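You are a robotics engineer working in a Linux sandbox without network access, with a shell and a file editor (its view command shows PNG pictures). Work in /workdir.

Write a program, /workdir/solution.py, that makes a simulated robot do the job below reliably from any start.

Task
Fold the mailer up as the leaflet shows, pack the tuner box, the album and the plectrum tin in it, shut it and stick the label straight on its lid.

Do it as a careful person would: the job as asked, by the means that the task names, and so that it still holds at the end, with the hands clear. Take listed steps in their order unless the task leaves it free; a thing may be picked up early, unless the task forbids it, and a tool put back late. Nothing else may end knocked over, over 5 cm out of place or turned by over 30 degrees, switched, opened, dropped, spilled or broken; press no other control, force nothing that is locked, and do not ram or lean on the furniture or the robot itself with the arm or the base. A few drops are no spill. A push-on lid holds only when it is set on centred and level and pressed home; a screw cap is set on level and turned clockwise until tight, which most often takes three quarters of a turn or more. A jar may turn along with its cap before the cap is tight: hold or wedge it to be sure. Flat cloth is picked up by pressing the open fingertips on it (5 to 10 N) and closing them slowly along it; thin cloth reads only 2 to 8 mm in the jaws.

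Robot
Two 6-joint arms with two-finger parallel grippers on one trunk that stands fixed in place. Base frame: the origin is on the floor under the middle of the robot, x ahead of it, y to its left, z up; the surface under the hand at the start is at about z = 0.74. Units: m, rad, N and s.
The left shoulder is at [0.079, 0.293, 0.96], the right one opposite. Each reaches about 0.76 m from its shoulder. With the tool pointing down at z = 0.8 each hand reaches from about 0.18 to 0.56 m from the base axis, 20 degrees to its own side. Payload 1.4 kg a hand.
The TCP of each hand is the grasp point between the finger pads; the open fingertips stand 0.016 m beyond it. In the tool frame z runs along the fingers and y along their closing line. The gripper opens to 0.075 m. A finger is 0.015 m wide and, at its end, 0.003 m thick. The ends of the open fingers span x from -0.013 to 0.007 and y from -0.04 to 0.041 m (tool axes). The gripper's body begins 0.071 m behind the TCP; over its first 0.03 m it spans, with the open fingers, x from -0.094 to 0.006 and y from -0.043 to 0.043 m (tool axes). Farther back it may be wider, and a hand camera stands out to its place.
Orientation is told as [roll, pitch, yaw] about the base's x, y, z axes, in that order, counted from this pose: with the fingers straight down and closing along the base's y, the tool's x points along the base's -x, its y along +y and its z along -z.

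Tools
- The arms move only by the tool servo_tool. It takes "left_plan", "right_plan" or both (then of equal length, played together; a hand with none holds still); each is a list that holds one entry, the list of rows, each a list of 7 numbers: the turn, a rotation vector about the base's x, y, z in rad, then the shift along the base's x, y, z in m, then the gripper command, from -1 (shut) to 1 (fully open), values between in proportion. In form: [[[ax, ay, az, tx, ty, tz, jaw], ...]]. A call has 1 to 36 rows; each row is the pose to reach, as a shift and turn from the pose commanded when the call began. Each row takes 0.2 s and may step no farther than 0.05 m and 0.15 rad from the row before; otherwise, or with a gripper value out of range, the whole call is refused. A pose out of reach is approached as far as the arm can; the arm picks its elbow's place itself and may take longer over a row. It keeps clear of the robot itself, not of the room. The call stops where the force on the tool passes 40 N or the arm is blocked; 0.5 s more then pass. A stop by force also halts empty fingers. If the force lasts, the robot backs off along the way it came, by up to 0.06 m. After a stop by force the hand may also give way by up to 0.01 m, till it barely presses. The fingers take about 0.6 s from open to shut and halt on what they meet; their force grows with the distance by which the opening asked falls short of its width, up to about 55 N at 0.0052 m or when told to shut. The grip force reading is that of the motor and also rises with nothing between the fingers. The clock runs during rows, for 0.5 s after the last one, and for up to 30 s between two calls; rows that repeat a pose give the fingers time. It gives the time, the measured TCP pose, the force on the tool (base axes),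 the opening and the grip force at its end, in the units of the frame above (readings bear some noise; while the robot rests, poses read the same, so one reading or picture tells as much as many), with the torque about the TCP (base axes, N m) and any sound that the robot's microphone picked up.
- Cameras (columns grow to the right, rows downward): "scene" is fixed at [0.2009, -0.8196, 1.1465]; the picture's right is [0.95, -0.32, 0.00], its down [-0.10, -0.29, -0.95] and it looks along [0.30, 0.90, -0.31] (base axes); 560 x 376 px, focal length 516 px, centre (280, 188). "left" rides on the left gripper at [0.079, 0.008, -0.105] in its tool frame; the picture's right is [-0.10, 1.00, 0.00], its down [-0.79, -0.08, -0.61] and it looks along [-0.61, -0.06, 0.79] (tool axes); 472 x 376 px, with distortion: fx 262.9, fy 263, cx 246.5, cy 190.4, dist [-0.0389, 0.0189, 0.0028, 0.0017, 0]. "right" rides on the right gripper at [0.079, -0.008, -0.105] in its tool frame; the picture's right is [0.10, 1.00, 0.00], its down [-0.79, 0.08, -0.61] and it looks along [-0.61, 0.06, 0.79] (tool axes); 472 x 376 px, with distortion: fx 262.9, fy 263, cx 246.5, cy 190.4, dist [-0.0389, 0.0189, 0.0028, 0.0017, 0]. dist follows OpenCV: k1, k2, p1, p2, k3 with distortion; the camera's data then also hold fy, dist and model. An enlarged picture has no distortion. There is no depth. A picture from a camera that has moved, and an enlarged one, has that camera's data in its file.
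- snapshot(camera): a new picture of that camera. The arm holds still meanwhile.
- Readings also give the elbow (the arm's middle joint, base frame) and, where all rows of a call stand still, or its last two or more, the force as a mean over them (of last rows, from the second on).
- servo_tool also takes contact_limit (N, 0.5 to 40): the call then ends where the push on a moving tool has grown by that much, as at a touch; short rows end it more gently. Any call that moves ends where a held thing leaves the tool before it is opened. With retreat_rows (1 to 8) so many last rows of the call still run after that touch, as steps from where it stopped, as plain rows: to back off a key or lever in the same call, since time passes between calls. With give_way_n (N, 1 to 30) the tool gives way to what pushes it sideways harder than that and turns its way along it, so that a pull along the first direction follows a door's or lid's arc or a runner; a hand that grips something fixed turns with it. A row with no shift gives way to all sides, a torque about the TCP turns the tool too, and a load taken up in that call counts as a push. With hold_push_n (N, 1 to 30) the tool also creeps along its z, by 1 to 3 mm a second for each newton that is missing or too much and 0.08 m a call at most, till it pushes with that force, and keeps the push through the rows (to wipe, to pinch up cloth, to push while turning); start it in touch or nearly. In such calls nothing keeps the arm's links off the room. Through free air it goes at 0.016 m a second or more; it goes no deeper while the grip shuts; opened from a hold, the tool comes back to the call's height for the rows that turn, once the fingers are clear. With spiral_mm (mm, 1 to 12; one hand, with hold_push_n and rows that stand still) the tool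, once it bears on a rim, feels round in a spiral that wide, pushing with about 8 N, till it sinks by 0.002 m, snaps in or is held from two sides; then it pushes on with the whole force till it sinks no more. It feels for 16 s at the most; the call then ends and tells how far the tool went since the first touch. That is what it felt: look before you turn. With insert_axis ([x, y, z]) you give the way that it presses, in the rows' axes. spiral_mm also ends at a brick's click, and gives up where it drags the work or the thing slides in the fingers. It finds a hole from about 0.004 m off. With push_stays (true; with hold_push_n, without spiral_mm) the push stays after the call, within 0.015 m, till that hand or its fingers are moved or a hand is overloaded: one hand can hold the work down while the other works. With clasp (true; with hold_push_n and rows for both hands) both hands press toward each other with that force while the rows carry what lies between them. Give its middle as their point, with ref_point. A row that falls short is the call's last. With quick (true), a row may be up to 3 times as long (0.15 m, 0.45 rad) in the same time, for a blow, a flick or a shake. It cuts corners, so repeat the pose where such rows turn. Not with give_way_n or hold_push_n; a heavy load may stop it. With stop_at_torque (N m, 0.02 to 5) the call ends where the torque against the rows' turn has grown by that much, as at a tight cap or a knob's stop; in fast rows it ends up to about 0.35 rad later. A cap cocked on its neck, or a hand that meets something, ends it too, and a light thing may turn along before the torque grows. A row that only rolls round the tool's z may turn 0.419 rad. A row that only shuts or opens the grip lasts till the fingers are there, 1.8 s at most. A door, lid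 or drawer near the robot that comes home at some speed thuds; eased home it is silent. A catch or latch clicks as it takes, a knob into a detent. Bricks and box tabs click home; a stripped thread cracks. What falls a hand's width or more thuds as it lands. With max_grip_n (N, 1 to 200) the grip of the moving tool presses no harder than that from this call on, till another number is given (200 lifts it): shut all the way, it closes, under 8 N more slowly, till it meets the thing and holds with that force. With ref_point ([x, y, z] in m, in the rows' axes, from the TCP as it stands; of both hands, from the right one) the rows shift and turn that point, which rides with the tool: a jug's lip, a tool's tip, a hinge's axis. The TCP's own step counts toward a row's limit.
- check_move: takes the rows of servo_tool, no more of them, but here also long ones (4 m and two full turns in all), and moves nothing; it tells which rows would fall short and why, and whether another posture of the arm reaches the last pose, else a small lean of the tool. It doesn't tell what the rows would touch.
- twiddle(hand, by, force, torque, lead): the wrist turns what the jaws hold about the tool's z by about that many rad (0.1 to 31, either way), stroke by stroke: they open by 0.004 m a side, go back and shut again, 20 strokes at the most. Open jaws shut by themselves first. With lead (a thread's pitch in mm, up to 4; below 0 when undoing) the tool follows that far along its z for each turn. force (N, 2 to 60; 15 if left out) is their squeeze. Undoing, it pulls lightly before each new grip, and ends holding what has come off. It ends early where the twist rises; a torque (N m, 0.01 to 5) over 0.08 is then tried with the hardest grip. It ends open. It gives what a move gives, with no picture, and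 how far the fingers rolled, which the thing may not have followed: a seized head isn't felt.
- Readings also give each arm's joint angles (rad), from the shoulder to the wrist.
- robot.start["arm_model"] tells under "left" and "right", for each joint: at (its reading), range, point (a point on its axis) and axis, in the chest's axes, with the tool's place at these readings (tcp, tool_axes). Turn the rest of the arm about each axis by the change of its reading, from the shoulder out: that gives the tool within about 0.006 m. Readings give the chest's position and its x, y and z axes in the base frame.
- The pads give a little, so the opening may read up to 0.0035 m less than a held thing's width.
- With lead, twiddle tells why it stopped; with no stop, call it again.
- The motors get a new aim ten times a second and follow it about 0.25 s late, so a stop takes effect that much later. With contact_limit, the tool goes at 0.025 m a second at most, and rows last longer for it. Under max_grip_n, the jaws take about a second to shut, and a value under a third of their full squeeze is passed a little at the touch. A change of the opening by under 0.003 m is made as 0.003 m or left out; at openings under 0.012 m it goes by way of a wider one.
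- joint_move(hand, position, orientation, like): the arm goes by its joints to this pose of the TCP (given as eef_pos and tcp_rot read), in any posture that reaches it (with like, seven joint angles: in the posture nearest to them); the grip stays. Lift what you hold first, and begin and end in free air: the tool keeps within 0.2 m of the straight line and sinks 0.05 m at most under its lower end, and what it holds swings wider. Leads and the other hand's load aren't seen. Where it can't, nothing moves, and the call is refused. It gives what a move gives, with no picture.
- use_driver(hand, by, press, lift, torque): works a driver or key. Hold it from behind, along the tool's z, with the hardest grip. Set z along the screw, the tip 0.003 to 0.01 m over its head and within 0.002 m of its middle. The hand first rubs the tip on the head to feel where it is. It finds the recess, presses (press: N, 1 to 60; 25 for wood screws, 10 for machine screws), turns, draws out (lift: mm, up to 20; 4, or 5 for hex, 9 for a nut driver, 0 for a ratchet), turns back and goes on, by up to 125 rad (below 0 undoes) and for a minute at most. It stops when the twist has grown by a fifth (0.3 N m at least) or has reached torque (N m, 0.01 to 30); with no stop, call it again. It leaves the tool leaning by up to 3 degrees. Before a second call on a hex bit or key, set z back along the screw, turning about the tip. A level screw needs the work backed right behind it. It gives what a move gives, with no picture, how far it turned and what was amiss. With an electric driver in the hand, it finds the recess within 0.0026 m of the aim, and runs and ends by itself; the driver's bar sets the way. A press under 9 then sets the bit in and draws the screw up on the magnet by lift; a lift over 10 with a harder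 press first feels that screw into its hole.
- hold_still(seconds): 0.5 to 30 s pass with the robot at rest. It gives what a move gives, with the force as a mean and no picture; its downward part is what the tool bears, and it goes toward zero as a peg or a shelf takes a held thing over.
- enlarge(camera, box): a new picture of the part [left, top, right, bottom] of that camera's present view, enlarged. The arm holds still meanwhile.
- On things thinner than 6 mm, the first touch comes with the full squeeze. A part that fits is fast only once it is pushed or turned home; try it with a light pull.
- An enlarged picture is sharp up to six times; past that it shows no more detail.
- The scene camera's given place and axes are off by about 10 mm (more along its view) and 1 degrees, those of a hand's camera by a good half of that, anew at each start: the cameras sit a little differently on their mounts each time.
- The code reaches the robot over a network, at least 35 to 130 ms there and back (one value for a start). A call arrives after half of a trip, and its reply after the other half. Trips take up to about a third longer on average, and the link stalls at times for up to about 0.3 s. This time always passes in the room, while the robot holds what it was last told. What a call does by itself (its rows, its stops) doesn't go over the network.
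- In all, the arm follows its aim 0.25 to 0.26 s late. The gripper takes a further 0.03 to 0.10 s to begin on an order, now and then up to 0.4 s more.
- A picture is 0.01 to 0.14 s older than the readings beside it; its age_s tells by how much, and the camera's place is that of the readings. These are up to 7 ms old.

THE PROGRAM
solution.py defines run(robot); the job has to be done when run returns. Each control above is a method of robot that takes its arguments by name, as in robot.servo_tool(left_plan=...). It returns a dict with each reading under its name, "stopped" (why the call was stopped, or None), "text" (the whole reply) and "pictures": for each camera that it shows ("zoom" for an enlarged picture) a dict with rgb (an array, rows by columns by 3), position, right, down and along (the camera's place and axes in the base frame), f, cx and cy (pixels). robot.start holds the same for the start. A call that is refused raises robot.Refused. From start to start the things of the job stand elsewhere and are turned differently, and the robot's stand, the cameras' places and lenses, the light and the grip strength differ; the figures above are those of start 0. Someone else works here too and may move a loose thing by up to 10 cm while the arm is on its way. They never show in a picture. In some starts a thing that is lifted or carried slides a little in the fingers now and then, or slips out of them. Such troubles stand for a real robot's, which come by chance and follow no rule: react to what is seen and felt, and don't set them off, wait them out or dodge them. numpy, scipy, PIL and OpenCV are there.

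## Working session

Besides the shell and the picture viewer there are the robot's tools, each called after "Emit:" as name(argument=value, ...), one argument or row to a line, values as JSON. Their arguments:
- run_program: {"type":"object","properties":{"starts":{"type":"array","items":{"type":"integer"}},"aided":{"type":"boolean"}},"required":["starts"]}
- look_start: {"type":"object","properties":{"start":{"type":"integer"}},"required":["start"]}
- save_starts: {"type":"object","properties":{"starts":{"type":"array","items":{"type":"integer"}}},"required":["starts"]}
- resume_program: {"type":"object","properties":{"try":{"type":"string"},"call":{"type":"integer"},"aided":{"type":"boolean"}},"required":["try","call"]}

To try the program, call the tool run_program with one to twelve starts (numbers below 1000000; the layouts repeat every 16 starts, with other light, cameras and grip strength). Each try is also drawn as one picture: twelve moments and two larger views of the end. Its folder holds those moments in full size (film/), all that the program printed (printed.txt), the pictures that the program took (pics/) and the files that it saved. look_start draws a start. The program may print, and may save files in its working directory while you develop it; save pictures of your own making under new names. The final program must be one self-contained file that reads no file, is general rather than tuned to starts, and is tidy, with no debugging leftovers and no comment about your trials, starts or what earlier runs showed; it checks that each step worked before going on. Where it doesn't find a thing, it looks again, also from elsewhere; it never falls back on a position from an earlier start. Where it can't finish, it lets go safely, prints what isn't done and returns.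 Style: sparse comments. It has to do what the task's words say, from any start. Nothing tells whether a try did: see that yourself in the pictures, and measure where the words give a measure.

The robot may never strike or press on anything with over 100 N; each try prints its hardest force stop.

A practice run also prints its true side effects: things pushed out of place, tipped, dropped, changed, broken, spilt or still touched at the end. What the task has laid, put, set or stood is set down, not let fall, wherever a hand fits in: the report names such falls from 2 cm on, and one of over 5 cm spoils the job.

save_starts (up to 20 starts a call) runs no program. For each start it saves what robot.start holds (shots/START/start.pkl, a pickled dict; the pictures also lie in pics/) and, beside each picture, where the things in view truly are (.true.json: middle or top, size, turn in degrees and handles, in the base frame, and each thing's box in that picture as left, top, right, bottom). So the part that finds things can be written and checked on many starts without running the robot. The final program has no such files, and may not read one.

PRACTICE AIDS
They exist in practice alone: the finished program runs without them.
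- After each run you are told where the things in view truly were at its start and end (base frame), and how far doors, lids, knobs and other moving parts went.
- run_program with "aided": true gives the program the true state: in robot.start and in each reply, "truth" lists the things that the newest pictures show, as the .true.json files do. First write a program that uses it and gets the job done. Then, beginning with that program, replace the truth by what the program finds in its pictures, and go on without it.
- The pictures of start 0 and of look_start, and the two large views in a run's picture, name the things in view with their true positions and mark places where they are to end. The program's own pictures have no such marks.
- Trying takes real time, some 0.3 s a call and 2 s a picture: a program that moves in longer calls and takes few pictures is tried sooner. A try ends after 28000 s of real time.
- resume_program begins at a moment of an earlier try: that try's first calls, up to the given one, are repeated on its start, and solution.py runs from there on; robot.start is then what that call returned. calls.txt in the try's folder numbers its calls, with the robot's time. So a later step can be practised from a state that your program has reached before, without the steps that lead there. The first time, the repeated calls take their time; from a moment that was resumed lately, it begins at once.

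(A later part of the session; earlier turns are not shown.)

View /workdir/pics/m.png

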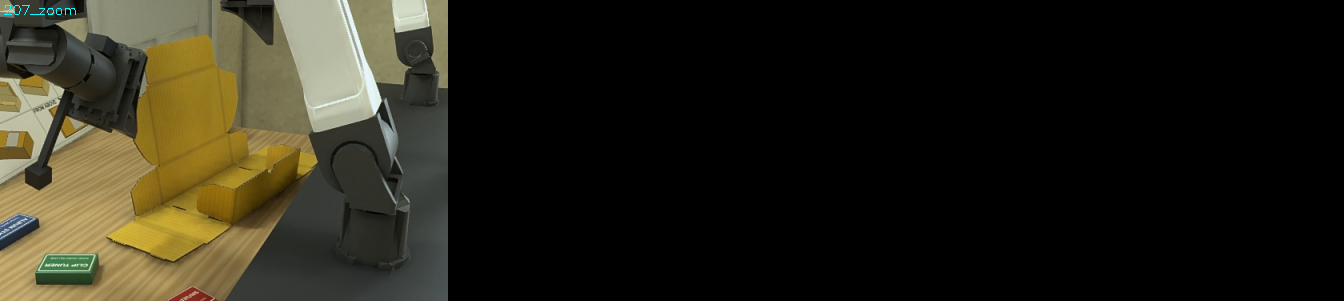

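```bash
cd /workdir && wc -l src/*.py && ls exp runs | tail -80
```

```text
   91 src/base.py
  105 src/dev.py
  124 src/hands.py
  174 src/job.py
  212 src/motion.py
  200 src/plan.py
  267 src/vision.py
  152 src/world.py
 1325 total
exp:
common.py
e1.py
e10.py
e11.py
e12.py
e13.py
e14.py
e15.py
e16.py
e17.py
e18.py
e19.py
e2.py
e20.py
e21.py
e22.py
e23.py
e24.py
e25.py
e26.py
e27.py
e28.py
e29.py
e3.py
e4.py
e5.py
e6.py
e7.py
e8.py
e9.py
old_job.py
x.py

runs:
002_start0
003_start0
004_start0
005_start0
006_start0
006_start3
007_start0
008_start0
009_start0
010_start0
011_start0
012_start4
013_start13
013_start4
014_start4
015_start4
016_start4
017_start4
018_start4
019_start4
020_start4
021_start4
022_start4
023_start3
024_start3
025_start3
026_start3
027_start3
028_start3
029_start3
030_start3
031_start3
032_start3
033_start3
034_start3
035_start3
036_start3
037_start3
038_start3
039_start3
040_start3
041_start3
042_start3
```

```bash
cd /workdir && cat src/base.py src/motion.py
```

```text
import re

import numpy as np
import cv2
from scipy.spatial.transform import Rotation as Rot
from scipy.optimize import least_squares

X, Y, Z = np.eye(3)
DOWN = np.diag([-1.0, 1.0, -1.0])
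D = np.pi / 180


def rv(v):
    return cv2.Rodrigues(np.asarray(v, float))[0]


def logr(R):
    return Rot.from_matrix(R).as_rotvec()


def unit(v):
    v = np.asarray(v, float)
    return v / np.linalg.norm(v)


def pose(R, p):
    T = np.eye(4)
    T[:3, :3], T[:3, 3] = R, p
    return T


def inv(T):
    return pose(T[:3, :3].T, -T[:3, :3].T @ T[:3, 3])


def app(T, P):
    return np.asarray(P, float) @ T[:3, :3].T + T[:3, 3]


def turn(axis, point, angle):
    R = rv(np.asarray(axis, float) * angle)
    return pose(R, np.asarray(point, float) - R @ point)


class Chain:
    """Forward and inverse kinematics of one arm."""

    def __init__(self, model, chest):
        self.idx = [i for i, a in enumerate(model["axis"]) if np.linalg.norm(a) > 0.5]
        self.axis = [unit(model["axis"][i]) for i in self.idx]
        self.point = [np.array(model["point"][i]) + chest for i in self.idx]
        self.q0 = np.array(model["at"])[self.idx]
        self.lo, self.hi = np.array(model["range"])[self.idx].T
        U, _, V = np.linalg.svd(np.array(model["tool_axes"]).T)
        self.T0 = pose(U @ V, np.array(model["tcp"]) + chest)

    def fk(self, q, jac=False):
        T, axes, points = np.eye(4), [], []
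        for a, p, d in zip(self.axis, self.point, q - self.q0):
            axes.append(T[:3, :3] @ a)
            points.append(app(T, p))
            T = T @ turn(a, p, d)
        T = T @ self.T0
        if not jac:
            return T
        axes, points = np.array(axes), np.array(points)
        return T, np.vstack([np.cross(axes, T[:3, 3] - points).T, axes.T]), points

    def batch(self, Q):
        """Turns, tip places, joint points and joint axes for many postures."""
        R, t, points, axes = np.eye(3)[None], np.zeros((len(Q), 3)), [], []
        for a, p, d in zip(self.axis, self.point, (Q - self.q0).T[..., None, None]):
            K = np.array([[0, -a[2], a[1]], [a[2], 0, -a[0]], [-a[1], a[0], 0]])
            points.append(R @ p + t)
            R = R @ (np.eye(3) + np.sin(d) * K + (1 - np.cos(d)) * (K @ K))
            axes.append(R @ a)
            t = points[-1] - R @ p
        return R @ self.T0[:3, :3], R @ self.T0[:3, 3] + t, np.stack(points, 1), np.stack(axes, 1)

    def ik(self, T, q=None, margin=0.03):
        q = (self.q0 if q is None else q).copy()
        w = np.array([1, 1, 1, 0.2, 0.2, 0.2])
        for _ in range(60):
            F, J, _ = self.fk(q, True)
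            e = w * np.r_[T[:3, 3] - F[:3, 3], logr(T[:3, :3] @ F[:3, :3].T)]
            if np.linalg.norm(e) < 2e-5:
                break
            J = J * w[:, None]
            dq = np.linalg.solve(J.T @ J + (1e-5 + 0.02 * np.linalg.norm(e)) * np.eye(6), J.T @ e)
            q = np.clip(q + dq / max(1, np.abs(dq).max() / 0.4), self.lo + margin, self.hi - margin)
        return q, np.linalg.norm(e)


SIDES = ("left", "right")
LAG = np.array([0.006, 0.028, 0.019, 0.025, 0.021, 0.020])  # rad a joint trails by friction
KP = np.array([80.0, 80.0, 80.0, 10.0, 10.0, 10.0])  # N m / rad
SAG = np.array([0, 0, 0.14, 0.33, 0.06, 0]) * D  # rad / N m
FLEX = np.array([0.12, 0.1, 0.08, 0.25, 0.4, 0]) * D  # rad / N m under a push
LASH = np.array([0.13, 0.1, 0.06, 0.1, 0.12, 0.25]) * D
TIP = 0.016
NO_PUSH = np.zeros(3)


def tool(z, x, p):
    """Fingertip pose at p with the fingers along z and the camera's side toward x."""
    z = unit(z)
    x = unit(np.asarray(x, float) - z * np.dot(x, z))
    return pose(np.c_[x, np.cross(z, x), z], p)


def shift(T, d):
    return pose(T[:3, :3], T[:3, 3] + d)


def blend(A, B, t):
    w = logr(B[:3, :3] @ A[:3, :3].T)
    return pose(rv(w * t) @ A[:3, :3], A[:3, 3] + t * (B[:3, 3] - A[:3, 3]))


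def gap(A, B):
    return np.linalg.norm(A[:3, 3] - B[:3, 3]), np.linalg.norm(logr(A[:3, :3] @ B[:3, :3].T))


TO_TIP = pose(np.eye(3), [0, 0, TIP])


class Arm:
    """One arm. Poses are those of the fingertips; at and goal are true ones, cmd is the motors' own."""

    def __init__(self, name, start):
        self.name = name
        self.side = 1 if name == "left" else -1
        self.chain = Chain(start["arm_model"][name], np.array(start["chest position"]))
        self.chain.T0 = self.chain.T0 @ TO_TIP
        self.zero = np.zeros(6)  # joint zero errors
        self.mount = np.zeros(6)  # camera mount error
        self.lead = np.zeros(6)  # how far each joint's friction is taken up, -1 to 1
        self.push = NO_PUSH
        self.lever = np.zeros(3)  # where on the hand the push acts
        self.read(start)
        self.opening = self.width
        self.rebase()

    def bend(self, q, lead):
        """What sag and backlash add to the joint readings."""
        T, J, p = self.chain.fk(q, True)
        masses = [(1.0, (p[2] + p[3]) / 2, 3), (0.5, p[4], 4), (0.4, p[5], 5), (0.7, app(T, [-0.04, 0, -0.12]), 6)]
        load = [sum(m * 9.8 * np.cross(c - p[j], -Z) @ J[3:, j] for m, c, k in masses if k > j) for j in range(6)]
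        return SAG * load - LASH * np.clip(lead, -1, 1) - FLEX * self.torques(T, J)

    def torques(self, T, J):
        return J.T @ np.r_[self.push, np.cross(T[:3, :3] @ self.lever, self.push)]

    def read(self, r):
        R = Rot.from_euler("xyz", r[self.name + "_tcp_rot"]).as_matrix() @ DOWN
        self.reported = pose(R, r[self.name + "_eef_pos"]) @ TO_TIP
        q = np.array(r[self.name + "_joint angles"])[self.chain.idx]
        self.q_motor = self.chain.ik(self.reported, q, 0)[0]
        self.q = self.q_motor + self.zero + self.bend(self.q_motor, self.lead)
        self.at = self.chain.fk(self.q)
        self.force = np.array(r[self.name + "_ft_force"])
        self.width = r[self.name + "_width"]

    def rebase(self, cmd=None):
        self.cmd, self.goal, self.q_goal = self.reported if cmd is None else cmd, self.at, self.q
        self.lead, self.push = np.zeros(6), NO_PUSH

    def rest(self, keep_turn=True):
        """Takes the place where the tips have met something as the goal."""
        self.goal = pose((self.goal if keep_turn else self.at)[:3, :3], self.at[:3, 3])
        self.q_goal, self.lead = self.chain.ik(self.goal, self.q)[0], np.zeros(6)

    def command(self, T, push):
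        """The command that brings the tips to T, allowing for friction and for the push wanted."""
        q, _ = self.chain.ik(T, self.q_goal)
        self.lead = np.clip(self.lead + (q - self.q_goal) / 0.003, -1, 1)
        self.goal, self.q_goal, self.push = T, q, push
        return self.aim()

    def aim(self):
        T, J, _ = self.chain.fk(self.q_goal, True)
        q = self.q_goal - self.zero - self.bend(self.q_goal, self.lead) + LAG * self.lead + self.torques(T, J) / KP
        return self.chain.fk(np.clip(q, self.chain.lo + 0.015, self.chain.hi - 0.015))

    def correction(self):
        e = np.clip(self.q_goal - self.q, -0.03, 0.03)
        ahead = self.lead * LAG
        new = np.where(e * ahead > 0, ahead + e, np.sign(e) * LAG * 0.8)
        self.lead = np.where(np.abs(e) > [0.0012, 0.002, 0.002, 0.004, 0.004, 0.008], new, ahead) / LAG
        return self.aim()

    def solids(self, q=None, width=None):
        """Convex pieces that make up the hand, then those of the arm."""
        T, _, p = self.chain.fk(self.q if q is None else q, True)
        hand = [app(T, s) for s in hand_solids(self.width if width is None else width)]
        links = [(p[0] - 0.03 * Z, p[1], 0.05), (p[1], p[2], 0.045), (p[2], p[3], 0.045), (p[3], p[4], 0.042), (p[4], p[5], 0.04)]
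        return hand, [np.vstack([a + r * BALL, b + r * BALL]) for a, b, r in links]


def slab(x0, x1, y0, y1, z):
    return [(x, y, z) for x in (x0, x1) for y in (y0, y1)]


BALL = np.array([unit(np.subtract(p, 1)) for p in np.ndindex(3, 3, 3) if p != (1, 1, 1)])
FINGER = [(0, -0.006, 0.003), (-0.027, -0.031, 0.008), (-0.051, -0.052, 0.018), (-0.067, -0.094, 0.026), (-0.085, -0.094, 0.029)]


def hand_solids(width):
    out = []
    for s in (-1, 1):
        cuts = [slab(x, 0.006, s * width / 2, s * (width / 2 + t), z) for z, x, t in FINGER]
        out += [a + b for a, b in zip(cuts, cuts[1:])]
    half = max(0.046, width / 2 + 0.03)
    out.append(slab(-0.098, 0.006, -half, half, -0.085) + slab(-0.098, 0.006, -0.046, 0.046, -0.11))
    out.append(slab(-0.095, -0.014, -0.03, 0.03, -0.11) + slab(-0.075, -0.014, -0.03, 0.03, -0.17))
    out.append(slab(-0.02, 0.11, -0.02, 0.02, -0.115) + slab(-0.02, 0.11, -0.02, 0.02, -0.15))
    return [np.array(s) for s in out]


class Way:
    """A waypoint: pose, jaw opening and push on the surroundings; None keeps the last."""

    def __init__(self, T=None, opening=None, push=None, speed=0.03):
        self.T, self.opening, self.push, self.speed = T, opening, push, speed


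class Body:
    """Both arms, moved by waypoints."""

    def __init__(self, robot):
        self.robot = robot
        self.arms = {h: Arm(h, robot.start) for h in SIDES}
        self.left, self.right = self.arms["left"], self.arms["right"]
        self.reply = robot.start

    def send(self, rows, **options):
        count = len(next(iter(rows.values())))
        for a in range(0, count, 36):
            plans, first = {}, {h: self.arms[h].cmd for h in rows}
            for h, part in rows.items():
                arm, part = self.arms[h], part[a:a + 36]
                C = arm.cmd @ inv(TO_TIP)
                plans[h + "_plan"] = [[
                    [*map(float, logr(T[:3, :3] @ C[:3, :3].T)), *map(float, (T @ inv(TO_TIP) - C)[:3, 3]),
                     float(np.clip(w / 0.0375 - 1, -1, 1))] for T, w in part]]
                arm.cmd = part[-1][0]
            self.reply = self.robot.servo_tool(**plans, **options)
            for arm in self.arms.values():
                arm.read(self.reply)
            short = re.findall(r"(left|right) hand out of reach.*?\(row (\d+):.*?short by ([\d.]+) m", self.reply["text"])
            if self.reply["stopped"]:
                for h in rows:
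                    self.arms[h].rebase()
                return False
            if short:
                k = min(int(row) for _, row, _ in short)
                for h in rows:
                    A, B = (first[h], *[T for T, _ in rows[h][a:]])[k - 1:k + 1]
                    left = sum(float(d) for g, row, d in short if g == h and int(row) == k)
                    self.arms[h].rebase(blend(B, A, min(1.0, left / (gap(A, B)[0] + 1e-6))))
                return False
        return True

    def play(self, rows, **options):
        """Sends commands, with rows put in where a step would be too long."""
        last = {h: self.arms[h].cmd for h in rows}
        out = {h: [] for h in rows}
        for i in range(len(next(iter(rows.values())))):
            steps = [gap(last[h] @ inv(TO_TIP), rows[h][i][0] @ inv(TO_TIP)) for h in rows]
            n = int(max(max(d / 0.047, a / 0.14) for d, a in steps)) + 1
            for h in rows:
                T, w = rows[h][i]
                out[h] += [(blend(last[h], T, (k + 1) / n), w) for k in range(n)]
                last[h] = T
        return self.send(out, **options)

    def move(self, ways, hold=0, **options):
        """ways maps arms to waypoints; the arms' n-th waypoints are reached together."""
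        ways = {a: w if isinstance(w, list) else [w] for a, w in ways.items()}
        rows = {a.name: [] for a in ways}
        for i in range(max(map(len, ways.values()))):
            legs, n = {}, 1
            for a, ws in ways.items():
                w = ws[i] if i < len(ws) else Way()
                T = a.goal if w.T is None else w.T
                push = a.push if w.push is None else np.asarray(w.push, float)
                d, ang = gap(a.goal, T)
                n = max(n, int(np.ceil(max(d / w.speed, ang / 0.12, np.linalg.norm(push - a.push) / 3) - 1e-6)))
                a.opening = a.opening if w.opening is None else w.opening
                legs[a] = (a.goal, T, a.push, push)
            for a, (A, B, f, g) in legs.items():
                for t in np.arange(1, n + 1) / n:
                    rows[a.name].append((a.command(blend(A, B, t), f + t * (g - f)), a.opening))
        for h in rows:
            rows[h] += rows[h][-1:] * hold
        return self.play(rows, **options)

    def settle(self, *arms, tol=0.0012, tries=3):
        for _ in range(tries):
            off = [a for a in arms if gap(a.at, a.goal)[0] > tol]
            if not off:
                break
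            self.play({a.name: [(a.correction(), a.opening)] for a in off})
```

```bash
cd /workdir && cat src/plan.py src/hands.py
```

```text
def surface(solid, step):
    """Points on the edges and faces of a piece given by two four-cornered ends."""
    a, b = solid[:4], solid[4:]
    spans = (a[0] - a[2], b[0] - b[2]), (a[0] - a[1], b[0] - b[1]), a - b
    i, j, k = np.meshgrid(*[np.linspace(0, 1, int(np.linalg.norm(s, axis=1).max() / step) + 2) for s in spans])
    on = (i % 1 == 0) | (j % 1 == 0) | (k % 1 == 0)
    i, j, k = i[on, None], j[on, None], k[on, None]
    ends = [(1 - i) * ((1 - j) * e[0] + j * e[1]) + i * ((1 - j) * e[2] + j * e[3]) for e in (a, b)]
    return (1 - k) * ends[0] + k * ends[1]


def panel_points(outline, step=0.011):
    rim = [a + (b - a) * t for a, b in zip(outline, np.roll(outline, -1, 0))
           for t in np.linspace(0, 1, int(np.linalg.norm(b - a) / 0.007) + 1, endpoint=False)]
    grid = np.stack(np.meshgrid(*map(np.arange, outline.min(0) + step / 2, outline.max(0), (step, step))), -1).reshape(-1, 2)
    P = np.vstack([rim, grid[inside(outline, grid)]])
    return np.c_[P, np.full(len(P), MID)]


PANEL_POINTS = {n: panel_points(p[3]) for n, p in PANELS.items()}
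STAND_POINTS = surface(np.array(slab(0.11, 0.15, -0.42, 0.42, 0.835) + slab(0.11, 0.15, -0.42, 0.42, 0.895)), 0.02)
WRIST = np.array([-0.044, 0, -0.182])
NOTHING = np.zeros((0, 3))


def box_distance(P, low, high):
    d = np.maximum(np.subtract(low, P), P - high)
    return np.linalg.norm(np.maximum(d, 0), axis=-1) + np.minimum(d.max(-1), 0)


def rod_distance(P, a, b):
    a, d = a[:, None], (b - a)[:, None]
    t = np.clip(np.sum((P - a) * d, -1) / np.sum(d * d, -1), 0, 1)
    return np.linalg.norm(P - a - t[..., None] * d, axis=-1)


def arm_distance(R, t, joints, width, points):
    """Distances of points from the hand and forearm, for a batch of postures."""
    P = (points - t[:, None]) @ R
    x, y, z = P[..., 0], np.abs(P[..., 1]) - width / 2, P[..., 2]
    cuts = np.array(FINGER[::-1]).T
    sides = np.stack([x - 0.006, 0.72 * (np.interp(z, cuts[0], cuts[1]) - x), -y, y - np.interp(z, cuts[0], cuts[2]), z, -0.085 - z], -1)
    finger = np.linalg.norm(np.maximum(sides, 0), axis=-1) + np.minimum(sides.max(-1), 0)
    half = max(0.046, width / 2 + 0.03)
    wrist = t + R @ WRIST
    return np.min([
        finger, box_distance(P, (-0.098, -half, -0.11), (0.006, half, -0.085)),
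        box_distance(P, (-0.02, -0.02, -0.15), (0.11, 0.02, -0.115)),
        rod_distance(points, t + R @ [-0.05, 0, -0.125], wrist) - 0.038,
        rod_distance(points, wrist, joints[:, 3]) - 0.045, np.linalg.norm(points - joints[:, 3:4], axis=-1) - 0.06,
        rod_distance(points, joints[:, 3], joints[:, 2]) - 0.042], 0)


def arm_points(arm, q, width):
    R, t, joints, _ = arm.chain.batch(q[None])
    T, wrist = pose(R[0], t[0]), t[0] + R[0] @ WRIST
    rods = [(app(T, [-0.05, 0, -0.125]), wrist, 0.038), (wrist, joints[0, 3], 0.045), (joints[0, 3], joints[0, 2], 0.042)]
    return np.vstack([app(T, surface(s, 0.028)) for s in hand_solids(width)]
                     + [a + (b - a) * k + r * BALL for a, b, r in rods for k in (0, 0.33, 0.67, 1)] + [joints[0, 3] + 0.06 * BALL])


class Aim:
    """What one waypoint asks: the hand's point `on` at `at`, leanings (tool axis, direction, weight) and room."""

    def __init__(self, at, on=(0, 0, 0), leans=(), opening=0.0, push=NO_PUSH, things=NOTHING, other=NOTHING,
                 firm=1.0, room=0.014, touch=True):
        self.at, self.on, self.leans, self.opening = np.array(at, float), np.array(on, float), leans, opening
        self.push, self.things, self.firm, self.room, self.touch = np.array(push, float), things, firm, room, touch
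        self.robot = np.vstack([STAND_POINTS, other])
        self.robot_room = np.r_[np.full(len(STAND_POINTS), 0.025), np.full(len(other), 0.036)]
        self.corners = np.vstack(hand_solids(opening))


def motor_angles(arm, Q, push):
    R, t, joints, axes = arm.chain.batch(Q)
    return Q - arm.zero + np.cross(axes, t[:, None] - joints) @ push / KP


def aim_errors(arm, aim, q):
    """Weighted shortfalls of one waypoint at q and at small steps from it."""
    Q = q + np.vstack([np.zeros(6), 1e-4 * np.eye(6)])
    R, t, joints, _ = arm.chain.batch(Q)
    motor = motor_angles(arm, Q, aim.push)
    out = [(t + R @ aim.on - aim.at) * aim.firm / 0.001]
    out += [(R @ a - b) * w if np.ndim(b) else ((R @ a)[:, 2:] - b) * w for a, b, w in aim.leans]
    out.append(np.maximum(np.maximum(arm.chain.lo - motor, motor - arm.chain.hi) + 0.09, 0) * 60)
    out.append(np.maximum(Q[:, 2:3] - 2.65, 0) * 15 + np.maximum(0.95 - np.minimum(Q, motor)[:, 2:3], 0) * 25)
    lowest = TABLE + (np.minimum(-0.25 * aim.corners[:, 2] - 0.006, 0.014) if aim.touch else aim.room)
    out.append(np.maximum(lowest - (aim.corners @ R[:, 2].T).T - t[:, 2:], 0) / 0.003)
    reach = np.linalg.norm(aim.things - t[0] - R[0] @ aim.on, axis=1)
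    room = np.clip(0.35 * reach - 0.009, -0.008 if aim.touch else aim.room, aim.room)
    for state, points, room, scale in (((R, t, joints), aim.things, room, 0.004),
                                       (arm.chain.batch(motor)[:3], aim.robot, aim.robot_room, 0.003)):
        short = room - arm_distance(*[s[:1] for s in state], aim.opening, points)[0]
        worst = np.argsort(-short)[:min(np.sum(short > 0), 40)]
        weight = 1 / (scale * (1 + 0.25 * np.arange(len(worst))))
        out.append((room[worst] - arm_distance(*state, aim.opening, points[worst])) * weight)
    out = np.hstack(out)
    return out[0], (out[1:] - out[0]).T / 1e-4


def solve(arm, aims, Q, smooth=2.0, rounds=25, fixed=()):
    """Joint angles that best meet a row of aims, and what they still cost."""
    n = len(aims)
    S = np.kron(np.diff(np.eye(n), axis=0), np.eye(6)) * smooth
    S = S.T @ S
    free = np.array([k not in fixed for k in range(n)])

    def weigh(Q):
        parts = [aim_errors(arm, a, q) if f else (np.zeros(6), 1e5 * np.eye(6)) for a, q, f in zip(aims, Q, free)]
        return sum(e @ e for e, _ in parts) + Q.ravel() @ S @ Q.ravel(), parts
    (cost, parts), damp = weigh(Q), 100.0
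    for _ in range(rounds):
        H, g = S + damp * np.eye(6 * n), S @ Q.ravel()
        for k, (e, J) in enumerate(parts):
            H[6 * k:6 * k + 6, 6 * k:6 * k + 6] += J.T @ J
            g[6 * k:6 * k + 6] += J.T @ e
        step = np.linalg.solve(H, -g).reshape(n, 6)
        new = Q + step / np.maximum(1, np.abs(step).max(1, keepdims=True) / 0.3)
        for _ in range(2):
            new[free] = pull_in(arm, aims, new, [(e + J @ d)[:3] for (e, J), d in zip(parts, new - Q)])[free]
        trial = weigh(new)
        if trial[0] < cost:
            done = cost - trial[0] < 0.004 * cost + 0.01 and damp < 50
            Q, (cost, parts), damp = new, trial, max(damp / 4, 0.5)
            if done:
                break
        elif damp > 2e4:
            break
        else:
            damp *= 6
    return Q, [e @ e for e, _ in parts], cost


def pull_in(arm, aims, Q, errors):
    """Takes the curvature out of a step, so that each point lies where the linear step meant it to."""
    R, t, joints, axes = arm.chain.batch(Q)
    p = t + np.einsum("kij,kj->ki", R, [a.on for a in aims])
    want = np.array([a.at + e * 0.001 / a.firm for a, e in zip(aims, errors)])
    J = np.cross(axes, p[:, None] - joints)
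    return Q + (J @ np.linalg.solve(J.transpose(0, 2, 1) @ J + 1e-4 * np.eye(3), (want - p)[..., None]))[..., 0]


class Plan:
    """The cheapest of several ways (lists of aims) to do one thing."""

    def __init__(self, arm, choices, seeds=((0, -1.3), (0, 0), (0, 1.3)), smooth=2.0):
        self.arm, starts = arm, []
        for k, aims in enumerate(choices):
            bare = [Aim(a.at, a.on, a.leans, a.opening, a.push, firm=a.firm) for a in aims]
            d = aims[0].at - arm.chain.point[0]
            for swing, roll in seeds:
                Q = [np.array([np.arctan2(d[1], d[0]), 0.4, 1.5, 1.0, np.pi / 2 + swing, roll])]
                for a in bare:
                    Q.append(solve(arm, [a], Q[-1][None], rounds=12)[0][0])
                Q = np.array(Q[1:])
                if all(j != k or np.abs(Q - P).max() > 0.25 for _, j, P in starts):
                    Q, _, cost = solve(arm, aims, Q, smooth, 6)
                    starts.append((cost, k, Q))
        ends = [(solve(arm, choices[k], Q, smooth), k) for _, k, Q in sorted(starts, key=lambda s: s[0])[:3]]
        (self.Q, self.costs, self.cost), self.choice = min(ends, key=lambda e: e[0][2])
        self.aims = choices[self.choice]
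        self.poses = [arm.chain.fk(q) for q in self.Q]

    def swept(self, which=slice(None)):
        """The points that this arm's motors are told to pass."""
        return np.vstack([arm_points(self.arm, motor_angles(self.arm, q[None], a.push)[0], a.opening)
                          for q, a in zip(self.Q[which], self.aims[which])])


def clearance(arm, Q, width, points):
    return arm_distance(*arm.chain.batch(Q)[:3], width, points).min(1) if len(points) else np.ones(len(Q))


def between(Q, n):
    return np.vstack([np.linspace(a, b, n, endpoint=False) for a, b in zip(Q, Q[1:])] + [Q[-1]])


def route(arm, q0, q1, opening, things, other, room=0.025):
    """Postures that lead from q0 to q1 clear of everything, and the least room they leave."""
    A, B = arm.chain.fk(q0)[:3, 3], arm.chain.fk(q1)[:3, 3]
    n = int(np.clip(max(np.linalg.norm(B - A) / 0.03, np.abs(q1 - q0).max() / 0.2), 3, 12)) + 2
    t = np.linspace(0, 1, n)[:, None]
    ends = clearance(arm, np.array([q0, q1]), opening, things)
    best = (-np.inf, None)
    for bulge in ([0, 0, 0.02], [0, 0, 0.08], [-0.06, 0, 0.08], [-0.03, 0.1 * arm.side, 0.08], [0, 0, 0.16]):
        P = A + t * (B - A) + np.sqrt(np.abs(np.sin(np.pi * t))) * bulge
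        Q = q0 + t * (q1 - q0)
        Q[1:-1] = [arm.chain.ik(pose(arm.chain.fk(q)[:3, :3], p), q, 0.1)[0] for q, p in zip(Q[1:-1], P[1:-1])]
        aims = [Aim(p, opening=opening, things=things, other=other, firm=0.02, room=room, touch=False) for p in P]
        Q = solve(arm, aims, Q, 6.0, 12, (0, n - 1))[0]
        fine = between(Q, 3)
        least = min(clearance(arm, fine, opening, things).min() - min(ends.min(), 0.012) + 0.012,
                    clearance(arm, fine[2:-2], opening, aims[0].robot).min() + 0.002)
        best = max(best, (least, Q), key=lambda b: b[0])
        if least > 0.009:
            break
    return best[1], best[0]


UP = np.array([0, 0, 0.02])
HOLD = 20.0  # N with which a hand holds the mailer down


def ramp(x, xs, ys):
    return float(np.interp(x, xs, ys))


class Block:
    """A box-shaped thing; T is the middle of its underside."""

    def __init__(self, T, size):
        self.T, self.size = T, np.array(size)

    def corners(self):
        a, b, h = self.size / [2, 2, 1]
        return app(self.T, slab(-a, a, -b, b, 0) + slab(-a, a, -b, b, h))

    def points(self):
        return surface(self.corners(), 0.015)


class Hands(World):
    """Planned moves among the things on the table."""

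    def __init__(self, robot):
        super().__init__(robot)
        self.fixed = NOTHING  # points of the label feeder
        self.items = {}

    def other(self, arm):
        return self.right if arm is self.left else self.left

    def spot(self, u, v, z=0.0):
        return app(self.M, [u, v, z])

    def way(self, u, v, z=0.0):
        return self.M[:3, :3] @ unit([u, v, z])

    def frame(self, name, **angles):
        return self.M @ panel_poses({**self.angles, **angles})[name]

    def things(self, skip=(), **angles):
        poses = panel_poses({**self.angles, **angles})
        card = [app(self.M @ poses[n], P) for n, P in PANEL_POINTS.items() if n not in skip]
        P = np.vstack(card + [self.fixed] + [item.points() for item in self.items.values()])
        return P[P[:, 2] > TABLE + 0.005]

    def occupied(self, arm):
        """The points that an arm's motors are told to take up."""
        return arm_points(arm, motor_angles(arm, arm.q_goal[None], arm.push)[0], arm.opening)

    def travel(self, arm, q, opening=None):
        """Goes to a posture through free air."""
        opening = arm.opening if opening is None else opening
        Q, room = route(arm, arm.q_goal, q, max(opening, arm.opening), self.things(), self.occupied(self.other(arm)))
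        log('   travel', arm.name, len(Q), round(room, 3))
        return self.move({arm: [Way(arm.chain.fk(q), opening, NO_PUSH, 0.035) for q in between(Q, 2)[1:]]})

    def park(self, *arms):
        for a in arms:
            self.travel(a, a.chain.ik(self.home(a), a.chain.q0)[0])

    def land(self, arm, T):
        """Comes down from just above T until the tips rest on what lies there."""
        self.move({arm: Way(shift(T, 0.008 * Z), speed=0.015)})
        self.settle(arm)
        self.move({arm: Way(shift(T, -0.004 * Z), speed=0.003)})
        arm.rest()

    def lift_off(self, arm, T):
        self.move({arm: Way(push=NO_PUSH)})
        arm.rest()
        self.move({arm: Way(T, speed=0.02)})

    def plan_hold(self, arm, spots, things, other, brace=NO_PUSH):
        """Where and how a hand can press the mailer down, clear of the other hand's work."""
        choices, lean = [], self.way(0.15, -0.5 * arm.side, -1)
        for p in spots:
            down = Aim(self.spot(*p, THICK), leans=[(Z, lean, 2)], push=brace - HOLD * Z, things=things, other=other)
            above = Aim(down.at + 0.03 * Z - 0.02 * lean, leans=down.leans, things=self.things(), touch=False, room=0.01)
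            choices.append([above, down])
        return Plan(arm, choices, smooth=8)

    def hold(self, plan):
        arm = plan.arm
        self.travel(arm, plan.Q[0], 0.0)
        self.land(arm, plan.poses[1])
        self.move({arm: Way(push=-HOLD * Z)})

    def work(self, arm, ways, **options):
        """Moves one hand; if the other holds the mailer down, it leans against the push."""
        holder = self.other(arm)
        if holder.push[2] > -5:
            return self.move({arm: ways}, **options)
        push, brace = arm.push, []
        for w in ways:
            push = push if w.push is None else np.asarray(w.push, float)
            brace.append(Way(push=holder.push * Z - 0.75 * push * [1, 1, 0]))
        return self.move({arm: ways, holder: brace}, **options)

    def sight(self, arm):
        """Corrects the mailer's place, as this arm sees it."""
        view = self.picture(arm.name)
        C, cov, share = fit_view(view, inv(view.T) @ self.M, self.angles, (10, 6, 3))
        near = app(inv(self.M), arm.at[:3, 3]) * [1, 1, 0]
        e = app(view.T @ C, near) - app(self.M, near)
        log('   sight', arm.name, round(share, 2), (e * 1000).round(1))
        return e if share > 0.3 else 0 * e

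    def approach(self, plan):
        """Goes to a plan's first posture and gives its poses, shifted to where this hand sees the mailer."""
        arm = plan.arm
        self.travel(arm, plan.Q[0], plan.aims[0].opening)
        self.settle(arm, tol=0.002, tries=2)
        e = self.sight(arm)
        plan.poses = [shift(arm.chain.fk(q), e) for q in plan.Q]
        return plan.poses

    def follow(self, plan, keys, speed=0.008, loaded=True, **options):
        ways = [Way(plan.poses[k], plan.aims[k].opening, plan.aims[k].push * loaded, speed) for k in keys]
        return self.work(plan.arm, ways, **options)
```

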